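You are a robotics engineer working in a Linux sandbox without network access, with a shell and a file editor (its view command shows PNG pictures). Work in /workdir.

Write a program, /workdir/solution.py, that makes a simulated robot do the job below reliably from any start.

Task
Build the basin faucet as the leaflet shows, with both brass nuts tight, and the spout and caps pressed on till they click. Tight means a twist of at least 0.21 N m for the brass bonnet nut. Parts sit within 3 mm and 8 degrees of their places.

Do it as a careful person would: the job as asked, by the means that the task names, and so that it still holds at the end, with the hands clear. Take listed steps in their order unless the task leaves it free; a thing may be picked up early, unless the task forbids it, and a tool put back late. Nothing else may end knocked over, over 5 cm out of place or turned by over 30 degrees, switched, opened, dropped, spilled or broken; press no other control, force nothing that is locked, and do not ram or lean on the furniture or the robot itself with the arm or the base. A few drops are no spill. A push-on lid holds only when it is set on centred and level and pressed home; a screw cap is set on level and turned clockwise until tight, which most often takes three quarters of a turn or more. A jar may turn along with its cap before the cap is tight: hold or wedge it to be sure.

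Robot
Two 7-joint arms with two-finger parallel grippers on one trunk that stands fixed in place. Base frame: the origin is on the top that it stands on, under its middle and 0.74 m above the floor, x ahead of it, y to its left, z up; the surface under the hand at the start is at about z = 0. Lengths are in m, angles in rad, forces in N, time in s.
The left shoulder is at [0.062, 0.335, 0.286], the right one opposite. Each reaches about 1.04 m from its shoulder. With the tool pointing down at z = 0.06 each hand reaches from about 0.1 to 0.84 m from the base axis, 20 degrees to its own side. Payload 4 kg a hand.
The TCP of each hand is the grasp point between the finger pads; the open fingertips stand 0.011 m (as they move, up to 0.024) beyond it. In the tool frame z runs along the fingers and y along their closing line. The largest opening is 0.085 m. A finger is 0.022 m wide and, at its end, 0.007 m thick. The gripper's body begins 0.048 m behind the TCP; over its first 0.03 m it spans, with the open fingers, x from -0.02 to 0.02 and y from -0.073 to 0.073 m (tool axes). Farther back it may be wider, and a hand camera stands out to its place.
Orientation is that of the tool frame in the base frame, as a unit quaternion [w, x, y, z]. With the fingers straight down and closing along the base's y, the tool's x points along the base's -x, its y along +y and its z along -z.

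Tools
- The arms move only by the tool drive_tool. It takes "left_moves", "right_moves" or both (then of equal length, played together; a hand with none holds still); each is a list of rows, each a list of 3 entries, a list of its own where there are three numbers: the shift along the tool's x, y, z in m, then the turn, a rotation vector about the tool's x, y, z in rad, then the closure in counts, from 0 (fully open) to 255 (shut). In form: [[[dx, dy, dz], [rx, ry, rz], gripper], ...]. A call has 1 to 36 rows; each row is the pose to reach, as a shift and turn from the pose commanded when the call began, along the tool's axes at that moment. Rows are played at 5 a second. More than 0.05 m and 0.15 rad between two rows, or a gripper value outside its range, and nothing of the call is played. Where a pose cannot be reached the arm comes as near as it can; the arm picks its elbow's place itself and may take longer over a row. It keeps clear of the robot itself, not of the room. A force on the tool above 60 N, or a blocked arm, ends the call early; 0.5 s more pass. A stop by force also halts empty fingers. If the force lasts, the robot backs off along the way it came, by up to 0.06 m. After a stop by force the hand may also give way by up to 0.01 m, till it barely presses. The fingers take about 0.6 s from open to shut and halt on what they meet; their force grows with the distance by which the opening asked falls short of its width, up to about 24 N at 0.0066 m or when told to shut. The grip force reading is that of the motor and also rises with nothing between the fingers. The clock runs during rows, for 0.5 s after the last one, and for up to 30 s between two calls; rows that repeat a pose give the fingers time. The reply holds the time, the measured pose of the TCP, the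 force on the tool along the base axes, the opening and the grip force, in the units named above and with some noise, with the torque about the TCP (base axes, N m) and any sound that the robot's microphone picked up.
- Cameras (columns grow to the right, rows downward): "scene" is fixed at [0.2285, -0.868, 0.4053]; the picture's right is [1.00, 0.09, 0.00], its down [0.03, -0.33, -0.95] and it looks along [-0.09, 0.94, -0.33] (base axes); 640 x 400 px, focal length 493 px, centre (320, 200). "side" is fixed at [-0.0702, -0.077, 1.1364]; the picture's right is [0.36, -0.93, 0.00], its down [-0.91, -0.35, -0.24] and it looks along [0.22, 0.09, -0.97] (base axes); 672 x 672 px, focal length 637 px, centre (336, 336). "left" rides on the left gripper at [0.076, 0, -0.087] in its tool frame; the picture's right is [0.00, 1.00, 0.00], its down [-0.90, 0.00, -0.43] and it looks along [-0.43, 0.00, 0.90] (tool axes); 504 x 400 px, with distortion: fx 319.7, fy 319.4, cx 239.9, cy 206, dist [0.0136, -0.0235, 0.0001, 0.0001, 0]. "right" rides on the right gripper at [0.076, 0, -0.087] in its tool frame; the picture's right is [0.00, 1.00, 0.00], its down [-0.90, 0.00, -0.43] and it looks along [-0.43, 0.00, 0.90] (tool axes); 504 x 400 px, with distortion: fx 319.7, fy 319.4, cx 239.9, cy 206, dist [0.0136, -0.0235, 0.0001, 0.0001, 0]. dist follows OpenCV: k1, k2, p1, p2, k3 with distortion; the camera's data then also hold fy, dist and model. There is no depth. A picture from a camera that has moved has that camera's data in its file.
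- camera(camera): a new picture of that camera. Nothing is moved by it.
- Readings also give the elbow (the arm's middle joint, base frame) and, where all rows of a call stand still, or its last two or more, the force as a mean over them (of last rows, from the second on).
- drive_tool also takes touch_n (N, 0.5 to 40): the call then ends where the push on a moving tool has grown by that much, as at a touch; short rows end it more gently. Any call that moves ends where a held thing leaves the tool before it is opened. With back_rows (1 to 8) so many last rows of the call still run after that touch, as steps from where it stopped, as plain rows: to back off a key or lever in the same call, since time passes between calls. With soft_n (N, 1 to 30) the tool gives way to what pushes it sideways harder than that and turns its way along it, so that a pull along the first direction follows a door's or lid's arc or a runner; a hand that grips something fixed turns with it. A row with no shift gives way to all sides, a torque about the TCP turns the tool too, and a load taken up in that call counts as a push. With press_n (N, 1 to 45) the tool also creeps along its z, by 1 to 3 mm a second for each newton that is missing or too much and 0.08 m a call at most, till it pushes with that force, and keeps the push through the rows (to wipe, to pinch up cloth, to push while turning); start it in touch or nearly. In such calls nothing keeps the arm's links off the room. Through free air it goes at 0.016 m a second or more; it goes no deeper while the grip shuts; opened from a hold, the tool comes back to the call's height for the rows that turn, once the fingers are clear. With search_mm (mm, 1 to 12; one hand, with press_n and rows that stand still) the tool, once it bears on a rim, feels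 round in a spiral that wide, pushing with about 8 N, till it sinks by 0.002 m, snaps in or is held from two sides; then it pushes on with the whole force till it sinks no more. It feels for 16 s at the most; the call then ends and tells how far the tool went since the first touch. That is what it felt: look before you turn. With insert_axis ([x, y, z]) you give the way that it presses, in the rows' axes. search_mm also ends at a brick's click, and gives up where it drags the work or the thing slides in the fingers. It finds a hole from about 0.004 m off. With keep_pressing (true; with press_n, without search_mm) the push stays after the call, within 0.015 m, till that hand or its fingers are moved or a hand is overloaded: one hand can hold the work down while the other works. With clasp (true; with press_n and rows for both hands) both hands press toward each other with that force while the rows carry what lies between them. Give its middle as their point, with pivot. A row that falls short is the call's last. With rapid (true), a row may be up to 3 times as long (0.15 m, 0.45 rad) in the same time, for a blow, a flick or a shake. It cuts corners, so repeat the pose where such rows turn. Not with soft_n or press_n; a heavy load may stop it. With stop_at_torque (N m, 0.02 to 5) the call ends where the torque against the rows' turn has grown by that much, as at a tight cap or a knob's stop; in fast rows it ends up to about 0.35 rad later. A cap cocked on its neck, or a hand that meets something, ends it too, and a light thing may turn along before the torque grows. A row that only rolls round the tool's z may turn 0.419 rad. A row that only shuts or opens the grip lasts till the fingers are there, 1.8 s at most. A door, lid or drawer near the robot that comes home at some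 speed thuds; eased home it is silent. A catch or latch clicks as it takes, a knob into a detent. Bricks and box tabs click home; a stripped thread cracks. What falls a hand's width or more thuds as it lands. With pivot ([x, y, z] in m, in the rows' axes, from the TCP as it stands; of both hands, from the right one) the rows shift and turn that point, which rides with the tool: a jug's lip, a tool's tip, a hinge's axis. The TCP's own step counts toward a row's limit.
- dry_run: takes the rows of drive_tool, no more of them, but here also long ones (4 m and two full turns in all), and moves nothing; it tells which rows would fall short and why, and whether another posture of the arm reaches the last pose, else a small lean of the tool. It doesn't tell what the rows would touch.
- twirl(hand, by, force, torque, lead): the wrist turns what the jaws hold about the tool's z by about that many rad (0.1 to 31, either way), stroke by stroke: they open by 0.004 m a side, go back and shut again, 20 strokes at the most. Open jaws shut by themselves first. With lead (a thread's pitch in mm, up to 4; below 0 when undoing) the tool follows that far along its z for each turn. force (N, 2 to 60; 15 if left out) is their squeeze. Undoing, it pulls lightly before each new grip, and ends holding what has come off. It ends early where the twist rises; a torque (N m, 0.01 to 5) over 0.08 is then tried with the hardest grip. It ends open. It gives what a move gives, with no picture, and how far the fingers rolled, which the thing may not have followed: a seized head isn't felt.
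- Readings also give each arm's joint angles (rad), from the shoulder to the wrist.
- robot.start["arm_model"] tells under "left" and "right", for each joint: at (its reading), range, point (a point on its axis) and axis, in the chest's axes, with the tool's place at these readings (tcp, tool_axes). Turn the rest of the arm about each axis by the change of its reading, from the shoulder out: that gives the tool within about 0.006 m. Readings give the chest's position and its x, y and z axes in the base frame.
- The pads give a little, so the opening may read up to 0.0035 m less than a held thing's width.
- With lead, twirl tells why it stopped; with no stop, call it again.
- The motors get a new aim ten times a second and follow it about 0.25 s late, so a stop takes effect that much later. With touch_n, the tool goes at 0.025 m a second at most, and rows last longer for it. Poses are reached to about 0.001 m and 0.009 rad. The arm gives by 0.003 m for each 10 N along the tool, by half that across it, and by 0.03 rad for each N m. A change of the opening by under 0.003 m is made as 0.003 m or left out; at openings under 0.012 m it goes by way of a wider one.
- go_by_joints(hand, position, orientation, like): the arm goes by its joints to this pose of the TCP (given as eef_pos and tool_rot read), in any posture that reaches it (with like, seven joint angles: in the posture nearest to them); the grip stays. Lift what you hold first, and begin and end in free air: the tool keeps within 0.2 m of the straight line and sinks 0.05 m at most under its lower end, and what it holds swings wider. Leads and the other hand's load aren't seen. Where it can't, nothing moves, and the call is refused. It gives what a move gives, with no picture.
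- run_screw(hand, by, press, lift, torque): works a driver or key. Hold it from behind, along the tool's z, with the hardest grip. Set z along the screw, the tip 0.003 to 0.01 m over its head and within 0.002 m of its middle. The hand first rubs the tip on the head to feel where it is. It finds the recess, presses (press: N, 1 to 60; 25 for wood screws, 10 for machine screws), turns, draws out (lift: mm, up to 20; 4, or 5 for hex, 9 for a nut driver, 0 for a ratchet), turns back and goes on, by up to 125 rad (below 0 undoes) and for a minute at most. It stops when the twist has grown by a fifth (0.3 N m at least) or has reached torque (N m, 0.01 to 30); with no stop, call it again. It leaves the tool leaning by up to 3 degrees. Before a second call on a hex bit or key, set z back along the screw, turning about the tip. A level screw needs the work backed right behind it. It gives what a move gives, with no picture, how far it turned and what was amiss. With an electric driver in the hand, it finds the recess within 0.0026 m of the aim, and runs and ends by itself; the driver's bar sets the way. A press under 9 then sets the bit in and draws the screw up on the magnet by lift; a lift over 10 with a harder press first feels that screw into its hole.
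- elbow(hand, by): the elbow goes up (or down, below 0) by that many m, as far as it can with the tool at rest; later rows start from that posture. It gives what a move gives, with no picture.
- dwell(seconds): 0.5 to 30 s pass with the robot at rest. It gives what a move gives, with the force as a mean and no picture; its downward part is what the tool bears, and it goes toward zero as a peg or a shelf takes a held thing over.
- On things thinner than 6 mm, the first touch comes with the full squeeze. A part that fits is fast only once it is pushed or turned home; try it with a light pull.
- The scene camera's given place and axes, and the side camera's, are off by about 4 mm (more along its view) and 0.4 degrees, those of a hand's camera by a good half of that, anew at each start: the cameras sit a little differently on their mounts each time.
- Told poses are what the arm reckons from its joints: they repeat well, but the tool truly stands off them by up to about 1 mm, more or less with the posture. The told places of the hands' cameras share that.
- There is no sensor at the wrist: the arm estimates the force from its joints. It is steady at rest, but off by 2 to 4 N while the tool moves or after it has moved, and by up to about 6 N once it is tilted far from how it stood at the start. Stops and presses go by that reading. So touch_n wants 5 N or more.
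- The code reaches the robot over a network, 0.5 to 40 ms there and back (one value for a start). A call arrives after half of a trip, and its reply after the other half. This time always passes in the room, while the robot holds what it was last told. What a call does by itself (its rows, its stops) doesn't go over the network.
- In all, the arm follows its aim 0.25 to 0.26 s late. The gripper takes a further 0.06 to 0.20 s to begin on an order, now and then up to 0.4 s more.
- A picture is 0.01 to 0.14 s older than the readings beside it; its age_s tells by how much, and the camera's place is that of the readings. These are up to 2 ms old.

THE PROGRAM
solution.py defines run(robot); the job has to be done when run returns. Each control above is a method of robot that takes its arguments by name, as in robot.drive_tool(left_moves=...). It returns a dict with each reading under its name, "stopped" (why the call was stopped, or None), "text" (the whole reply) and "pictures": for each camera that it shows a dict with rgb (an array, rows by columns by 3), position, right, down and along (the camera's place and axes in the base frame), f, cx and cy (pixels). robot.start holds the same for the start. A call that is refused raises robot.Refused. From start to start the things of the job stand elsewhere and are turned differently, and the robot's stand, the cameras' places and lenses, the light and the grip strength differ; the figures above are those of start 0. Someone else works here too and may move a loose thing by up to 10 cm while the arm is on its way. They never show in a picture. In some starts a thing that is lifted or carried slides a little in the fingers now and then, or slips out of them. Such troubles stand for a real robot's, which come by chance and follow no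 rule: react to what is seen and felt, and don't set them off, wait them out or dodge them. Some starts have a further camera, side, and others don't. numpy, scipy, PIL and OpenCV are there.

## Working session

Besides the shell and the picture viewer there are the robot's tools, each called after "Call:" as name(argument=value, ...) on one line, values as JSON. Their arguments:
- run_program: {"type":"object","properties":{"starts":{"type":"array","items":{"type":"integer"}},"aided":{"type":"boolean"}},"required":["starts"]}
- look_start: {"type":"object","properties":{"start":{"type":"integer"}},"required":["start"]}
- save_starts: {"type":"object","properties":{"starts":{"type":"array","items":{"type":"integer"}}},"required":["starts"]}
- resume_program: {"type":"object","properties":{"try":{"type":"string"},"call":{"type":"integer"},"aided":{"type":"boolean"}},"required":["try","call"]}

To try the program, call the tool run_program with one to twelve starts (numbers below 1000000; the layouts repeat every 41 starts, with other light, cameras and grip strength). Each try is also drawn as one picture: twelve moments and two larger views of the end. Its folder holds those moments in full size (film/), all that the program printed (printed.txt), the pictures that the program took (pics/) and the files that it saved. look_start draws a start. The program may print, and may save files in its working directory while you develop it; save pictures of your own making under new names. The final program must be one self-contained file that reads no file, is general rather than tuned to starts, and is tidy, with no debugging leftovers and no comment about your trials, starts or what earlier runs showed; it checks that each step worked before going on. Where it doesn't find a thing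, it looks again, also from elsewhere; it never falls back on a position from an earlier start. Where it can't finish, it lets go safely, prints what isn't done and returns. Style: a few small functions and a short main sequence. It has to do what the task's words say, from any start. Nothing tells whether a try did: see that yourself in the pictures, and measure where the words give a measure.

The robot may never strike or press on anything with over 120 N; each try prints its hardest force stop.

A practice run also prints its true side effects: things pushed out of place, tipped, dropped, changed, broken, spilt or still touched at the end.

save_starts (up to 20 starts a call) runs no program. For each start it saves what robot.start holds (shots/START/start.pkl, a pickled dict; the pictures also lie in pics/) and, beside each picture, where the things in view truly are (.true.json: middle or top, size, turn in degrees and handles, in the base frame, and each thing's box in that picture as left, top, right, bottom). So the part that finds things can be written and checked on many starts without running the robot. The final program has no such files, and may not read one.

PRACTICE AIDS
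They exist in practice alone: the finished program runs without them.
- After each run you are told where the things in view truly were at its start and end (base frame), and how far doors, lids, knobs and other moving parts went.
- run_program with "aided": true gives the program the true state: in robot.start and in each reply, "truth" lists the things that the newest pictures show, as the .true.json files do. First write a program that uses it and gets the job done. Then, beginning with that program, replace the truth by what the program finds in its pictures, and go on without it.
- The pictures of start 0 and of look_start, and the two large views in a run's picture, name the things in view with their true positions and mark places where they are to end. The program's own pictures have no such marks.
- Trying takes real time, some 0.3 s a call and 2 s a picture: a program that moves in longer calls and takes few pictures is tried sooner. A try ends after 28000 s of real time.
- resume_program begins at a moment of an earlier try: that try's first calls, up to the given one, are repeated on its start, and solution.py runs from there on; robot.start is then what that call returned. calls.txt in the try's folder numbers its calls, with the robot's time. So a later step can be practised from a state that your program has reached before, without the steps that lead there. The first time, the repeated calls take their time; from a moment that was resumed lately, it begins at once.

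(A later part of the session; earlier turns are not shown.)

```bash
cd /workdir && cat src/e_finding.py src/f_planning.py
```

```text
# ---------------------------------------------------------------- finding things on the table

class Plan:
    """A rectangle of the table as seen from straight above, in square cells."""

    def __init__(self, low, high, cell):
        self.low, self.cell = np.array(low[:2]), cell
        self.size = np.rint((high[:2] - self.low) / cell).astype(int)

    def cells(self, points):
        return tuple(np.rint(np.clip((points[:, :2] - self.low) / self.cell, 0, self.size - 1)).astype(int).T)

    def places(self, cells):
        return np.column_stack([self.low + self.cell * np.column_stack(cells), 0 * cells[0]])

    def widened(self, image, by):
        return cv2.dilate(image, cv2.getStructuringElement(cv2.MORPH_ELLIPSE, (2 * round(by / self.cell) + 1,) * 2))

    def drawn(self, view, image, height):
        """An image over a view, laid on the level plane at that height."""
        plane = [[0, self.cell, self.low[0]], [self.cell, 0, self.low[1]], [0, 0, height], [0, 0, 1]]
        return cv2.warpPerspective(np.uint8(image * view.clear), view.lens @ inverse(view.camera)[:3] @ plane,
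                                   self.size[::-1].tolist(), flags=cv2.WARP_INVERSE_MAP | cv2.INTER_LINEAR)

    def share(self, views, paint, height):
        """How well a paint fits at that height, as a mean of the views."""
        total = sum(self.drawn(view, view.paints[..., PAINTS.index(paint)], height) / 255 for view in views)
        return np.float32(total / (0.25 + sum(self.drawn(view, 1, height) for view in views)))


ROOM = Plan((-0.2, -0.95), (1.2, 0.95), 2 * MM)
FAINT = 0.12  # the mark under which a sighting counts for nothing


def likely_poses(views, plan, shape, lay, yaws, count):
    """Where a shape, laid so and turned by one of the yaws, fits the plan views best."""
    skin, normals, paints = skin_of(placed(shape, lay), 1.5 * MM)
    top = (normals[:, 2] > 0.5) & in_sight(placed(shape, lay), skin, 9 * Z)
    patches = {paint: skin[top & (paints == paint)] for paint in set(paints[top])}
    shares = {paint: plan.share(views, paint, patch[:, 2].mean()) for paint, patch in patches.items()}
    grounds = [worth * plan.share(views, paint, skin[top, 2].mean()) for paint, worth in GROUNDS.items() if paint not in paints]
    bulky = plan.widened(1 - plan.widened(np.uint8(grounds[0] > 0.5), 0.06), 0.065)
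    half = np.full(2, plan.cell * (np.linalg.norm(skin[:, :2], axis=1).max() // plan.cell + 6))
    window, peaks = Plan(-half, half, plan.cell), []
    for yaw in yaws:
        fit, whole = 1, np.zeros(window.size, np.float32)
        for paint, patch in patches.items():
            stencil = 0 * whole
            stencil[window.cells(carry(pose(turn=yaw * Z), patch))] = 1
            fit, whole = fit * cv2.filter2D(shares[paint], -1, stencil / stencil.sum()), np.maximum(whole, stencil)
        ring = plan.widened(whole, 12 * MM) - plan.widened(whole, 3 * MM)
        fit *= cv2.filter2D(np.max(grounds, axis=0), -1, ring / ring.sum()) ** 2 * (1 - bulky)
        cells = np.nonzero((fit >= cv2.dilate(fit, np.ones((15, 15)))) & (fit > max(0.005, fit.max() / 4)))
        peaks += [(fit, yaw, place) for fit, place in zip(fit[cells], plan.places(cells))]
    kept = []
    for _, yaw, place in sorted(peaks, key=lambda peak: -peak[0])[:200]:
        if all(np.linalg.norm(place - other) > 0.7 * half[0] or abs(wrapped(yaw - turned)) > 2 for turned, other in kept):
            kept.append((yaw, place))
    return [pose(place, yaw * Z) @ lay for yaw, place in kept[:count]]


def best_views(views, place, count=3):
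    showing = [view for view in views if view.clear[view.cells(place)]]
    return sorted(showing, key=lambda view: np.linalg.norm(view.camera[:3, 3] - place))[:count]


def match(views, shape, T, slack, rounds, **sight):
    """The pose about T at which a shape fits best, found by ever closer tries, and its marks."""
    dice = np.random.default_rng(0)
    for scale in [*0.6 ** np.arange(rounds), 0]:
        changes = dice.normal(size=(160 if scale else 1, 6)) * scale @ slack
        sights = [Sight(view, placed(shape, T), **sight) for view in views]
        middle = np.mean([solid.frame[:3, 3] for solid in placed(shape, T)], axis=0)
        moves = pose(middle) @ poses(changes[:, :3], changes[:, 3:]) @ pose(-middle)
        marks = sum((sight.rate(moves) * sight.share for sight in sights), 0 * changes[:, :3])
        best = changes[np.argsort(-marks.sum(axis=1))[:4]].mean(axis=0)
        T = nudged(pose(middle), best) @ pose(-middle) @ T
    return T, marks[0] / max(sum(sight.share for sight in sights), 0.6)


def resting(shape, turn):
    """The pose of a shape that is turned so and lies on the table, its middle over the origin."""
    skin = next(skin_of(placed(shape, pose(turn=turn)), 2 * MM))
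    return pose(-np.array([*(skin.min(axis=0) + skin.max(axis=0))[:2] / 2, skin[:, 2].min()]), turn)


def lays_of(kind, fallen):
    """How a kind of thing may rest, as poses and yaws: as it is laid out, or else fallen."""
    if fallen or kind is SPOUT:
        return [(resting(kind.shape, turn), np.radians(ROUND)) for turn in SIDEWAYS[2:3 + (kind is SPOUT)]]
    return [(resting(kind.shape, 0 * Z), np.radians({RACK: range(0, 360, 10), STAND: ROUND, HANDLE: ROUND[:6]}.get(kind, [0])))]


def rating(views, shape, T, **sight):
    return match(views, shape, T, np.eye(6), 0, **sight)[1]


def sighted(views, kind, T, close=False):
    """The part that a thing of this kind near T turns out to be in the views, with its mark."""
    views, lying = best_views(views, T[:3, 3]), int(T[2, 2] < 0.95)
    shape = kind.shape[1:] if kind is ROD and not lying else kind.shape  # of the upright rod, only the knob shows well
    spin = 7 * (lying or kind in (HANDLE, RACK, STAND))
    T = match(views, shape, T, play((4, 4, 5 * lying), (8 * lying, 8 * lying, spin)), 3 + 2 * lying)[0]
    T = refine(views, shape, T, play((1, 1, lying or close and len(views) > 1), (lying, lying, spin / 4)), (2, 1.5, 1.5))
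    if kind in CARTRIDGES:
        T = max((T @ pose(turn=angle * Z) for angle in np.radians(range(-42, 43, 6))), key=lambda T: rating(views, shape, T)[0])
    edges, paints, around = rating(views, shape, T)
    return Part(kind, T, (edges + 0.3) * paints * around ** 2)


def overlap(a, b):
    """Whether much of one of two shapes lies within the other."""
    return any(inside(one, next(skin_of(other, 6 * MM)), 4 * MM).mean() > 0.4 for one, other in ((a, b), (b, a)))


def find_parts(views, plan, kinds, known, fallen=False):
    """The parts of these kinds that fit the views best and don't stand where known shapes do."""
    sightings = [sighted(views, kind, T) for kind in dict.fromkeys(kinds) for lay, yaws in lays_of(kind, fallen)
                 for T in likely_poses(views, plan, kind.shape, lay, yaws, 2 + 2 * kinds.count(kind))]
    places = []
    for part in sorted(sightings, key=lambda part: -part.mark):
        if part.mark > FAINT and not any(overlap(part.solids, shape) for shape in known):
            near = [place for place in places if apart(place[0].pose, part.pose) < 0.2]
            same = next((place for place in near if overlap(part.solids, place[0].solids)), None)
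            places.append([part]) if same is None else same.append(part)
    choices = [[next((part for part in place if part.kind is kind), Part(kind, None)) for place in places] for kind in kinds]
    worth = np.reshape([max(part.mark - FAINT, 0) for row in choices for part in row], (len(kinds), len(places)))
    return [choices[i][j] for i, j in zip(*linear_sum_assignment(-worth)) if worth[i, j]]


def find_body(views):
    """The body's pose, from its size, its edges and its red and blue dots."""
    blobs = cv2.erode(np.uint8(ROOM.share(views, "table", 0.01) < 0.5), np.ones((29, 29)))
    _, labels, stats, _ = cv2.connectedComponentsWithStats(blobs)
    found = []
    for label in np.flatnonzero(abs(stats[:, cv2.CC_STAT_AREA] - 5000) < 4000):
        middle, sides, degrees = cv2.minAreaRect(ROOM.places(np.nonzero(labels == label))[:, :2].astype(np.float32))
        near = best_views(views, np.array([*middle, 0]))
        for yaw in np.radians(degrees + 90 * (sides[0] > sides[1]) + np.array([0, 180])):
            T, marks = match(near, BODY, pose((*middle, 0), yaw * Z) @ pose(8 * MM * X), play((12, 12, 0), (0, 0, 4)), 5)
            found.append((marks[0] + match(near, DOTS, T, play((2, 2, 0), (0, 0, 0)), 1)[1][1], T))
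    if not any(mark > 0.6 for mark, _ in found):
        raise Trouble("the faucet's body isn't seen")
    return max(found, key=lambda fit: fit[0])[1]


def carve(views, known, back):
    """How high other things than the known may stand on each cell: up to where a view sees the table behind.

    The leaflet leans the way of back, and what lies beyond the table's edge counts as wall.
    """
    def covered(height):
        return np.max([ROOM.drawn(view, view.paints[..., 0], height) for view in views], axis=0) < 150

    hidden = [np.uint8(view.silhouette([solid for shape in known for solid in shape], 4)) for view in views]
    explained, open_to_view = (np.max([ROOM.drawn(view, mask == wanted, 0) for view, mask in zip(views, hidden)], axis=0)
                               for wanted in (1, 0))
    ground = np.uint8(covered(3 * MM) & (explained <= open_to_view))
    leaflet = ROOM.widened(np.uint8(cv2.blur(ROOM.share(views, "chrome", 0.05), (41, 41)) > 0.5), 0.05)
    heights, standing = np.zeros(ROOM.size, np.float32), ground
    for height in np.arange(0.012, 0.3, 0.012):
        heights[standing > 0] = height
        foot = np.roll(ground, np.rint(back[:2] * height / 1.45 / ROOM.cell).astype(int), axis=(0, 1))
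        standing = standing & covered(height) & (foot | ~leaflet)
    _, labels, stats, _ = cv2.connectedComponentsWithStats(cv2.erode(1 - ground, np.ones((5, 5))))
    outline = cv2.convexHull(cv2.findNonZero(np.uint8(labels == 1 + stats[1:, cv2.CC_STAT_AREA].argmax())))
    heights[ROOM.widened(cv2.fillConvexPoly(0 * ground, outline, 1), 0.02) == 0] = 2
    heights[:ROOM.cells(np.zeros((1, 3)))[0][0]] = 0.1
    return heights


# ---------------------------------------------------------------- planning moves

STAND_OFF = pose(-0.09 * Z)  # from a grip to where the hand's camera looks at it
PLAY = 14 * MM  # by which the open fingers are wider than a part
HAND_POINTS = next(skin_of(HAND, 10 * MM))
LINK_RING = 0.045 * np.vstack([np.eye(3), -np.eye(3)])


@functools.cache
def finger_points(opening):
    points, normals, _ = skin_of(fingers(opening), 3 * MM)
    return points[normals[:, 2] > -0.5]


def wide_points(arm):
    """Points on an arm's fingers and on what they hold, in the tool frame."""
    load = [next(skin_of(arm.load.solids, 6 * MM))] if arm.load else []
    return np.vstack([finger_points(round(arm.opening, 3))[::5], *load])


def relief(shapes):
    """The heights of some shapes over the cells of the room."""
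    heights = np.zeros(ROOM.size, np.float32)
    rims = [next(edges_of([solid], 9 * Z, 2 * MM)) for shape in shapes for solid in shape]
    for rim in sorted(rims, key=lambda rim: rim[:, 2].max()):
        cv2.fillConvexPoly(heights, cv2.convexHull(np.column_stack(ROOM.cells(rim)[::-1])), rim[:, 2].max())
    return heights


class Clearance:
    """What the arms have to keep clear of."""

    def __init__(self, bench, without=None):
        self.near = np.maximum(bench.other_things, relief(bench.shapes(without)))
        self.far = ROOM.widened(self.near, 12 * MM)
        self.columns, self.failed = [solid for arm in bench.arms for solid in arm.column], bench.failed

    @staticmethod
    def under(heights, points, margin):
        return np.count_nonzero(points[:, 2] < heights[ROOM.cells(points)] + margin)

    def allows(self, arm, angles, more=np.empty((0, 3))):
        """Whether the hand, the arm and more points of the tool frame stay well clear in a posture."""
        tool, joints = arm.chain(angles)
        links = (np.linspace(joints[3], joints[5], 9)[:, None] + LINK_RING).reshape(-1, 3)
        points = carry(tool, np.vstack([HAND_POINTS, more]))
        return not self.under(self.far, np.vstack([points, links]), 8 * MM) and not inside(self.columns, points).any()

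    def cost(self, arm, tool, opening):
        """How awkward a pose of the hand is; infinite where it or the ways out of it aren't free."""
        points = carry(tool, finger_points(opening))
        if self.under(self.near, points, -MM):
            return np.inf
        postures = [arm.posture(T) for T in (tool, tool @ STAND_OFF, shifted(tool, 0.1 * Z))]
        if any(angles is None or not self.allows(arm, angles) for angles in postures):
            return np.inf
        strain = max(max(0.35 - arm.leeway(angles), 0.7 - abs(angles[3]), 0.25 - abs(angles[5]), 0) for angles in postures)
        crowding = self.under(self.far, points, 0.8 * MM) / 400 + sum(alike(tool, T, 0.02, 0.5) for T in self.failed) / 2
        return 1.5 * angle_between(tool[:3, 2], -Z) + strain + crowding + 0.01 * abs(postures[0] - arm.angles).sum()

    def grips(self, arm, kind, T, slant):
        """The free grips at a slant on a part at T, after their costs."""
        level = [grip for grip in grips_of(kind, slant) if abs((T @ grip)[2, 1]) < 0.14 and (T @ grip)[2, 2] < 0]
        costs = [self.cost(arm, T @ grip, kind.width * MM + PLAY) for grip in level]
        return [(cost, grip) for cost, grip in zip(costs, level) if cost < np.inf]


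@functools.cache
def grips_of(kind, slant):
    """Poses of the tool in a part's frame that hold it at a slant (degrees) to its axis."""
    slant, width = np.radians(slant), kind.width * MM
    aside = 0 if kind.depth else np.clip(20 * np.sin(slant), -7, 7)  # toward the pads' lower corner
    height = kind.tips + (11 - abs(aside)) * abs(np.sin(slant)) + kind.depth * np.cos(slant)
    grips = [pose(height * MM * Z, spin * Z) @ pose(turn=(np.pi + slant) * Y)
             @ pose((aside * MM, 0, kind.depth * MM - fingertip(width))) for spin in np.radians(kind.spins)]
    points = np.vstack([finger_points(width + PLAY), HAND_POINTS])
    return [grip for grip in grips if not inside(kind.shape, carry(grip, points), 1.5 * MM).any()]


def slants(most):
    return sorted(range(-most, most + 1, 8), key=abs)


def cheapest(options, count=1):
    return sorted(options, key=lambda option: option[0])[:count]


@dataclass
class Way:
    """How a part is taken and where it goes: by which arm, held as which kind, in which grip."""
    arm: Arm
    kind: Kind
    grip: np.ndarray
    goal: np.ndarray
    then: "Way" = None  # how it is taken again there


def direct_way(bench, part, goal, kind):
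    """The best way to take a part to the goal in one grip, held as that kind; or None."""
    clearance, best = Clearance(bench, part), (np.inf, None)
    for slant, arm in itertools.product(slants(kind.slant), bench.arms):
        if 1.5 * abs(np.radians(slant)) < best[0]:
            for cost, grip in cheapest(clearance.grips(arm, kind, part.pose, slant)):
                for more, end in cheapest(clearance.grips(arm, kind, goal, slant)):
                    best, = cheapest([best, (cost + more, Way(arm, kind, grip, goal @ end @ inverse(grip)))])
    return best[1]


def way_by_table(bench, part, goal):
    """A way to take a part to a free place on the table from which it can go to the goal, or None."""
    for place in free_places(bench, part):
        then = direct_way(bench, Part(part.kind, place), goal, part.kind)
        way = then and direct_way(bench, part, place, FOR_SETTING_DOWN[part.kind])
        if way:
            return replace(way, then=then)


def way_by_both_hands(bench, part, goal):
    """A way to lift a part with one hand and to pass it to the other, which can take it to the goal; or None."""
    clearance, kind, low, options = Clearance(bench, part), part.kind, FOR_PASSING.get(part.kind, part.kind), []
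    reaching = np.vstack([finger_points(kind.width * MM + PLAY), HAND_POINTS])
    for giver, taker in itertools.permutations(bench.arms):
        picks = [option for slant in range(0, 181, 9) for sign in (-1, 1) for option in clearance.grips(giver, low, part.pose, sign * slant)]
        puts = [option for slant in slants(kind.slant) for option in clearance.grips(taker, kind, goal, slant)]
        options += [(cost + more, giver, pick, taker, put)
                    for (cost, pick), (more, put) in itertools.product(cheapest(picks, 12), cheapest(puts, 6))
                    if not inside(placed(HAND + fingers(low.width * MM + PLAY), pick), carry(put, reaching), 3 * MM).any()]
    for _, giver, pick, taker, put in cheapest(options, 12):
        for _, place in cheapest(meeting_places(clearance, giver, pick, taker, put)):
            return Way(giver, low, pick, place, Way(taker, kind, put, goal))


def meeting_places(clearance, giver, pick, taker, put):
    """Poses in the air, after their costs, where both hands can hold a part, each coming from its own side."""
    across = unit(put[:3, 2] - pick[:3, 2]) * giver.mirror[1]
    up = -unit(put[:3, 2] + pick[:3, 2] + 1e-3 * put[:3, 0])
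    for x, z, pitch, yaw in itertools.product((0.36, 0.46), (0.25, 0.33), (0, -0.4, -0.8), (0, -0.4, 0.4)):
        place = pose((x, 0, z), yaw * Z) @ pose(turn=pitch * Y) @ inverse(pose_of_axes(0 * Z, np.cross(across, up), across, up))
        cost = clearance.cost(giver, place @ pick, FULL_OPENING) + clearance.cost(taker, place @ put, FULL_OPENING)
        if cost < np.inf:
            yield cost + abs(yaw), place


def choose_way(bench, part, goal):
    way = (direct_way(bench, part, goal, part.kind) or part.kind in FOR_SETTING_DOWN and way_by_table(bench, part, goal)
           or way_by_both_hands(bench, part, goal))
    if way is None:
        raise Trouble(f"the {part.kind.name} can't be reached")
    return way


def travel(bench, arm, tool):
    """Takes a hand to a pose by the lowest free way, with the other one out of it if that is empty."""
    for other in bench.arms:
        if other is not arm and tool is not arm.rest and not other.load and not alike(other.tool, other.rest, 0.01, 0.1):
            travel(bench, other, other.rest)
    if alike(arm.aim, tool, 5 * MM, 0.05):
        return arm.reach(tool)
    clearance, points, heights = Clearance(bench), wide_points(arm), np.arange(0, 0.3, 0.03)
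    for back, lift, rise in sorted(itertools.product((0, 0.065), heights, heights), key=sum):
        first, last = shifted(arm.aim, lift * Z) @ pose(-back * Z), shifted(tool, rise * Z)
        start, end = arm.posture(first) if back or lift else arm.angles, arm.posture(last)
        if start is None or end is None or not clearance.allows(arm, end):
            continue
        way = np.linspace(start, end, int(abs(end - start).max() / 0.04) + 3)[1:-1]
        if all(clearance.allows(arm, angles, points) for angles in way[np.argsort(np.arange(len(way)) % 5)]):
            arm.reach(first)
            arm.swing(last, end)
            return arm.reach(tool)
    raise Trouble(f"the {arm.side} arm has no free way")


def look_twice(bench, arm):
    """Views with the wrist turned aside, where it is free to turn, and then from where the hand is."""
    here, clearance, points, views = arm.aim, Clearance(bench), wide_points(arm), []
    for turn in np.radians([90, -90, 55, -55]):
        sweep = arm.angles + np.outer(np.linspace(0.1, 1, 8) * turn, np.eye(7)[6] * arm.signs)
        if not views and arm.leeway(sweep) > 0.04 and all(clearance.allows(arm, angles, points) for angles in sweep):
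            arm.reach(here @ pose(turn=turn * Z))
            views.append(arm.look())
    arm.reach(here)
    return [*views, arm.look()]


def free_places(bench, part):
    """Poses on the bare table between the arms, the roomiest first."""
    room = cv2.distanceTransform(np.uint8(Clearance(bench, part).near == 0), cv2.DIST_L2, 5) * ROOM.cell
    places = np.array(list(itertools.product(np.arange(0.2, 0.62, 0.02), np.arange(-0.3, 0.31, 0.02), [0])))
    worth = np.minimum(room[ROOM.cells(places)], 0.06) - 0.1 * np.linalg.norm(places - 0.38 * X, axis=1)
    kept = []
    for place in places[np.argsort(-worth)[:120]]:
        if all(np.linalg.norm(place - other) > 0.07 for other in kept):
            kept.append(place)
    return [pose(place) for place in kept]
```

```bash
cd /workdir && cat src/g_bench.py src/h_job.py
```

```text
# ---------------------------------------------------------------- what is known of the table

SURVEY = [((0.38, 0.27), (0.16, 0.48), 85), ((0.45, 0.27), (0.45, 0.52), 85), ((0.57, 0.22), (0.70, 0.28), 85),
          ((0.57, 0.05), (0.78, 0.03), 85), ((0.53, 0.17), (0.42, 0.20), 45), ((0.38, 0.10), (0.22, 0.10), 85),
          ((0.36, 0.19), (0.20, 0.22), 20)]  # eye, target and opening (mm), for the left arm


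class Bench:
    """The arms, the body, the loose and the fitted parts, and the heights of all other things."""

    def __init__(self, robot):
        self.arms = [Arm(robot, side) for side in ("left", "right")]
        self.body, self.loose, self.fitted = None, [], []
        self.failed = []  # poses of a hand that led to trouble
        self.other_things, self.surveys = np.zeros(ROOM.size, np.float32), 0

    def fixed(self):
        body = [] if self.body is None else [placed(BODY, self.body)]
        return [POLE, *(arm.foot for arm in self.arms), *body, *(part.solids for part in self.fitted)]

    def shapes(self, without=None):
        return self.fixed() + [part.solids for part in self.loose if part is not without]

    def look_from(self, stations):
        """Pictures from those stations (arm, pose and opening) that can be reached."""
        for arm, tool, opening in stations:
            with contextlib.suppress(Trouble, arm.robot.Refused):
                travel(self, arm, tool)
                arm.set_fingers(opening)
                yield arm.look()

    def over_the_table(self):
        """Stations that show the whole table, each time from a little elsewhere."""
        aside = np.array([(0, 0, 0.52), (0.04, -0.03, 0.46), (-0.02, -0.02, 0.49)][self.surveys % 3])
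        self.surveys += 1
        return [(arm, arm.aimed(((*eye, 0) + aside) * arm.mirror, (*target, 0) * arm.mirror, -Y), opening * MM)
                for arm, (eye, target, opening) in itertools.product(self.arms, SURVEY)]

    @staticmethod
    def around(arm, place, slant=0.0):
        """Stations that show a place closely from four sides."""
        return [(arm, pose(place, spin * Z) @ pose(turn=(np.pi + slant) * Y) @ pose(-0.13 * Z), FULL_OPENING)
                for spin in np.radians([-135, -45, 45, 135])]

    def locate_body(self, views):
        """Finds the body, and the true places of the cameras on the hands; gives the closer views taken for it."""
        for arm in self.arms:
            calibrate_on_fingers(arm, [view for view in views if view.arm is arm])
        self.body = calibrate(self.arms, views, find_body(views))
        self.other_things = carve(views, self.shapes(), -self.body[:3, 0])
        closer = [view for arm in self.arms[::-1] for view in self.look_from(self.around(arm, self.body[:3, 3] + 0.05 * Z))]
        for _ in range(2):
            self.body = calibrate(self.arms, views + closer, self.body)
        return closer

    def survey(self):
        """Finds the body, if need be, and all that is still loose."""
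        views = list(self.look_from(self.over_the_table()))
        if len({view.arm for view in views}) < 2:
            raise Trouble("the hands don't get over the table")
        if self.body is None:
            views += self.locate_body(views)
        table = ROOM.places(np.nonzero(cv2.erode(ROOM.share(views, "table", 0), np.ones((15, 15))) > 0.5))
        plan = Plan(table.min(axis=0) - 0.03, table.max(axis=0) + 0.03, 3 * MM)
        wanted = [kind for kind, _ in STEPS[len(self.fitted):]]
        self.loose = find_parts(views, plan, [RACK, STAND, *(kind for kind in wanted if kind is not ROD)], self.fixed())
        rods = [sighted(views, ROD, part.pose @ pose(5 * MM * Z)) for part in self.loose if part.kind is RACK]
        self.loose += [rod for rod in rods if rod.mark > FAINT]
        for part in self.loose:
            if part.kind in wanted:
                wanted.remove(part.kind)
        self.loose += find_parts(views, plan, wanted, self.shapes(), fallen=True)
        self.other_things = carve(views, self.shapes(), -self.body[:3, 0])

    def loose_part(self, kind):
        """The best seen loose part of a kind."""
        parts = [part for part in self.loose if part.kind is kind]
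        if not parts:
            raise Trouble(f"no {kind.name} is seen")
        return max(parts, key=lambda part: part.mark)

    def review(self, part, views):
        """Measures a loose part in close views, and seeks it there if it was moved."""
        seen = sighted(views, part.kind, part.pose, close=True)
        if seen.mark < max(FAINT, part.mark / 2) and part.kind is not ROD:
            plan = Plan(part.pose[:3, 3] - 0.2, part.pose[:3, 3] + 0.2, 2 * MM)
            seen = max([seen, *(found for fallen in (False, True) for found in find_parts(
                views[-1:], plan, [part.kind], self.shapes(part), fallen))], key=lambda found: found.mark)
        if seen.mark < max(FAINT, part.mark / 3):
            raise Trouble(f"the {part.kind.name} is no longer where it was")
        part.pose = seen.pose


# ---------------------------------------------------------------- handling parts

def take(bench, part, goal):
    """Looks at a loose part and lifts it; gives the way on which it goes on."""
    for _ in range(4):
        way = choose_way(bench, part, goal)
        arm, planned, opening = way.arm, part.pose @ way.grip, way.kind.width * MM + PLAY
        travel(bench, arm, planned @ STAND_OFF)
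        arm.set_fingers(opening)
        bench.review(part, look_twice(bench, arm))
        tool = part.pose @ way.grip
        if alike(tool, planned, 8 * MM, 0.2) and Clearance(bench, part).cost(arm, tool, opening) < np.inf:
            break
    else:
        raise Trouble(f"the {part.kind.name} doesn't stay put")
    grasp(arm, Part(way.kind, part.pose), way.grip)
    bench.loose.remove(part)
    arm.reach(shifted(arm.aim, 0.04 * Z), step=0.01)
    return way


def grasp(arm, part, grip):
    """Slides the open fingers over a part, shuts them on it and measures how it sits in them."""
    arm.engaged = part.pose
    arm.reach(part.pose @ grip @ pose(-0.035 * Z))
    arm.reach(part.pose @ grip, step=0.005, touch_n=8)
    arm.set_fingers(0)
    arm.load = Part(part.kind, inverse(arm.tool) @ part.pose)
    arm.load.pose[1, 3] = inverse(grip)[1, 3]
    feel_load(arm)


def let_go(arm):
    """Opens the fingers and backs away along them."""
    width, arm.load = max(arm.opening, arm.load.kind.width * MM if arm.load else 0), None
    arm.set_fingers(width + PLAY - 2 * MM)
    arm.move(arm.aim @ pose(-0.03 * Z), step=0.01)
    arm.move(arm.aim @ pose(-0.06 * Z))
    arm.engaged = None


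def feel_load(arm):
    """Makes sure that the part is in the fingers, and measures it anew if it has slid or tipped in them."""
    load, view = arm.load, arm.look()
    held = 0.7 * load.kind.width < arm.opening / MM < load.kind.width + 2.5
    if held and load.kind.name != "seat":  # rubber is squashed out of shape
        pads = view.tool @ pose((fingertip(arm.opening) - 6 * MM) * Z)
        shape = placed(load.kind.shape, inverse(pads) @ view.tool @ load.pose)
        slack = play((0.1, 0.1, 0), (0.3, 3, 0.5), pads)
        slack[2, :3] = 2.5 * MM * (Z - pads[2, 1] * pads[:3, 1])  # down along the pads
        found = match([view], shape, pads, slack, 4, held=True)[0]
        found = refine([view], shape, found, slack / 2, (2, 1.5, 1.5), held=True)
        before, after = (rating([view], shape, T, held=True) for T in (pads, found))
        held = after[0] > 0.1 and after[1] > 0.15
        if (after - before).sum() > 0.06:
            load.pose = inverse(view.tool) @ found @ inverse(pads) @ view.tool @ load.pose
    if not held:
        arm.load = None
        raise Trouble(f"the fingers don't hold the {load.kind.name}")
    return view


def as_seen(bench, views, goal, *in_the_way):
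    """Where a pose on the body lies by close views of the body, and of a valve that is still open there."""
    screens = [solid for part in (*in_the_way, *bench.fitted) for solid in part.solids]
    body = refine(views, BODY, bench.body, play((1.5, 1.5, 0.7), (0.1, 0.1, 0.3)), screens=screens)
    if len(bench.fitted) < 4 and len(views) > 1:
        valve = VALVES[len(bench.fitted) % 2]
        body = refine(views, [valve], body, play((0.5, 0.5, 0.5), (0, 0, 0)), (2, 1.5, 1.5), screens=screens)
    return body @ inverse(bench.body) @ goal


def line_up(bench, arm, goal):
    """Brings the held part near its goal and looks at both; gives the goal as seen."""
    kind = arm.load.kind
    rise = (kind.entry - kind.release) * MM
    travel(bench, arm, shifted(goal, (rise + 0.045) * Z) @ inverse(arm.load.pose))
    views = look_twice(bench, arm)
    seen = as_seen(bench, views, goal, Part(kind, arm.tool @ arm.load.pose))
    arm.reach(shifted(seen, (rise + 7 * MM) * Z) @ inverse(arm.load.pose), step=0.01)
    feel_load(arm)
    return seen


def lower(arm, goal):
    """Lowers the held part as far as it goes without force; tells whether that is down to the goal."""
    kind = arm.load.kind
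    step, slack = (1, 0.85) if kind is SEAT else (3, 6 if kind in CAPS else 2)
    arm.move(shifted(arm.aim, (goal - arm.aim @ arm.load.pose)[2, 3] * Z), step=step * MM, touch_n=6)
    return (arm.tool @ arm.load.pose - goal)[2, 3] < slack * MM


def slip_in(arm, goal):
    """Lowers the held part from right over the goal, and feels for the way in; tells whether it went down."""
    kind = arm.load.kind
    asides = 1.3 * MM * np.array([0 * X, X, -X, Y, -Y]) @ arm.tool[:3, :3].T
    for aside in asides if kind is SEAT else asides[:1]:  # rubber would tip over in a search
        arm.move(shifted(goal, aside + (kind.entry - kind.release + 1.5) * MM * Z) @ inverse(arm.load.pose), step=0.003)
        arm.centre_load(shifted(goal, aside))
        if lower(arm, goal):
            return True
    if kind is not SEAT:
        arm.stay(1, search_mm=3, **arm.pushing(9))
        return lower(arm, goal)


def set_on(bench, arm, goal):
    """Sets the held part on the body; gives the pose in which it went on."""
    kind = arm.load.kind
    for _ in range(4):
        if slip_in(arm, line_up(bench, arm, goal)):
            return goal
        draw_out(arm)
        if kind in CARTRIDGES:  # its lugs may lie across the notches
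            goal = min((goal @ pose(turn=turn * Z) for turn in (-np.pi / 2, np.pi / 2)),
                       key=lambda T: Clearance(bench).cost(arm, T @ inverse(arm.load.pose), arm.opening))
    raise Trouble(f"the {kind.name} doesn't go on")


def draw_out(arm):
    """Lifts the held part clear of where it goes in."""
    arm.move(shifted(arm.aim, max((arm.load.kind.entry + 9) * MM - (arm.aim @ arm.load.pose)[2, 3], 0) * Z), step=0.005)


def set_down(bench, arm, goal):
    """Puts the held part on the table."""
    part = Part(arm.load.kind, goal, 0.4)
    travel(bench, arm, shifted(goal, 0.025 * Z) @ inverse(arm.load.pose))
    feel_load(arm)
    arm.move(shifted(goal, 0.01 * Z) @ inverse(arm.load.pose), step=0.005, touch_n=8)
    arm.move(shifted(goal, -0.5 * MM * Z) @ inverse(arm.load.pose), step=0.002, touch_n=5)
    let_go(arm)
    bench.loose.append(part)
    return part


def hand_over(bench, giver, place, way):
    """Passes the held part to the other hand, at a place in the air."""
    travel(bench, giver, place @ inverse(giver.load.pose))
    near = feel_load(giver)
    place = giver.tool @ giver.load.pose
    travel(bench, way.arm, place @ way.grip @ STAND_OFF)
    way.arm.set_fingers(way.kind.width * MM + PLAY)
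    screens = placed(HAND + fingers(giver.opening), giver.tool)
    place = refine([near, way.arm.look()], way.kind.shape, place, play((1.5,) * 3, (2,) * 3), screens=screens)
    grasp(way.arm, Part(way.kind, place), way.grip)
    let_go(giver)
    travel(bench, giver, giver.rest)


def fetch(bench, kind, goal):
    """Gets a part into a hand that can take it to the goal; gives that way."""
    part = bench.loose_part(kind)
    for _ in range(3):
        way = take(bench, part, goal)
        if way.then is None:
            return way
        if way.goal[2, 3] > 0.1:
            hand_over(bench, way.arm, way.goal, way.then)
            return way.then
        part = set_down(bench, way.arm, way.goal)
    raise Trouble(f"the {kind.name} can't be taken to its place")


def click_home(arm):
    for force in (10, 15, 20, 25):
        if not arm.clicked:
            arm.stay(6, **arm.pushing(force))
    if not arm.clicked:
        raise Trouble(f"the {arm.load.kind.name} didn't click")


def regrip(bench, part):
    """Takes a part on the body from straight above."""
    clearance = Clearance(bench, part)
    for _, arm, grip in cheapest((cost, arm, grip) for arm in bench.arms for cost, grip in clearance.grips(arm, part.kind, part.pose, 0)):
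        travel(bench, arm, part.pose @ grip @ STAND_OFF)
        arm.set_fingers(part.kind.width * MM + PLAY)
        grasp(arm, Part(part.kind, as_seen(bench, look_twice(bench, arm), part.pose, part)), grip)
        return arm
    raise Trouble(f"the {part.kind.name} can't be reached from above")


def tighten(bench, nut, arm=None):
    """Screws a nut down till the twist has risen well over what is asked."""
    if arm is None:
        arm = regrip(bench, nut)
    arm.load = None
    twirl = functools.partial(arm.call, arm.robot.twirl, arm.aim, hand=arm.side, force=20, lead=1.5)
    if not any("torque" in twirl(by=30, torque=0.3) for _ in range(4)):
        raise Trouble("the nut doesn't get tight")
    twirl(by=1, torque=0.4)
    nut.pose, nut.tight = shifted(nut.pose, -4 * MM * Z), True
    let_go(arm)


def check(bench, arm, part):
    """Makes sure by the hand's camera that a part sits in its place."""
    screens = [solid for shape in bench.fixed()[3:] for solid in shape]
    return rating([arm.look()], part.kind.shape, part.pose, screens=screens)


def fit(bench, kind, spot):
    """One step of the leaflet."""
    way = fetch(bench, kind, bench.body @ pose(np.array([*spot, kind.release]) * MM))
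    arm, way.arm.clicked = way.arm, False
    part = Part(kind, shifted(set_on(bench, arm, way.goal), (kind.home - kind.release) * MM * Z))
    if kind in (SPOUT, *CAPS):
        click_home(arm)
    if kind is NUT and angle_between(arm.tool[:3, 2], -Z) < 0.05:
        bench.fitted.append(part)
        return tighten(bench, part, arm)
    let_go(arm)
    check(bench, arm, part)
    bench.fitted.append(part)


def put_away(bench, arm):
    """Puts the held part back where it was, or else on a free place."""
    draw_out(arm)
    feel_load(arm)
    clearance, yaws = Clearance(bench), np.radians(SQUARE)
    for goal in [arm.engaged, *(place @ pose(turn=yaw * Z) for place in free_places(bench, None) for yaw in yaws)]:
        if goal[2, 3] < 0.025 and clearance.cost(arm, goal @ inverse(arm.load.pose), arm.opening + PLAY) < np.inf:
            return set_down(bench, arm, goal)


def free_hands(bench):
    """Leaves both hands empty and clear of the things."""
    for arm in sorted(bench.arms, key=lambda arm: arm.load is not None):
        bench.failed.append(arm.tool)
        for step in (lambda: arm.load and put_away(bench, arm), lambda: arm.engaged is not None and let_go(arm)):
            with contextlib.suppress(Trouble, arm.robot.Refused):
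                step()


def run(robot):
    bench, troubles = Bench(robot), 0
    while len(bench.fitted) < len(STEPS) and troubles < 5:
        try:
            bench.survey()
            for kind, spot in STEPS[len(bench.fitted):]:
                for nut in [part for part in bench.fitted if part.kind is NUT and not part.tight]:
                    tighten(bench, nut)
                fit(bench, kind, spot)
                troubles = 0
        except (Trouble, robot.Refused) as trouble:
            print("trouble:", trouble)
            troubles += 1
            free_hands(bench)
    for arm in bench.arms:
        with contextlib.suppress(Trouble, robot.Refused):
            travel(bench, arm, arm.rest)
    if len(bench.fitted) < len(STEPS):
        print("not done:", ", ".join(kind.name for kind, _ in STEPS[len(bench.fitted):]))
```

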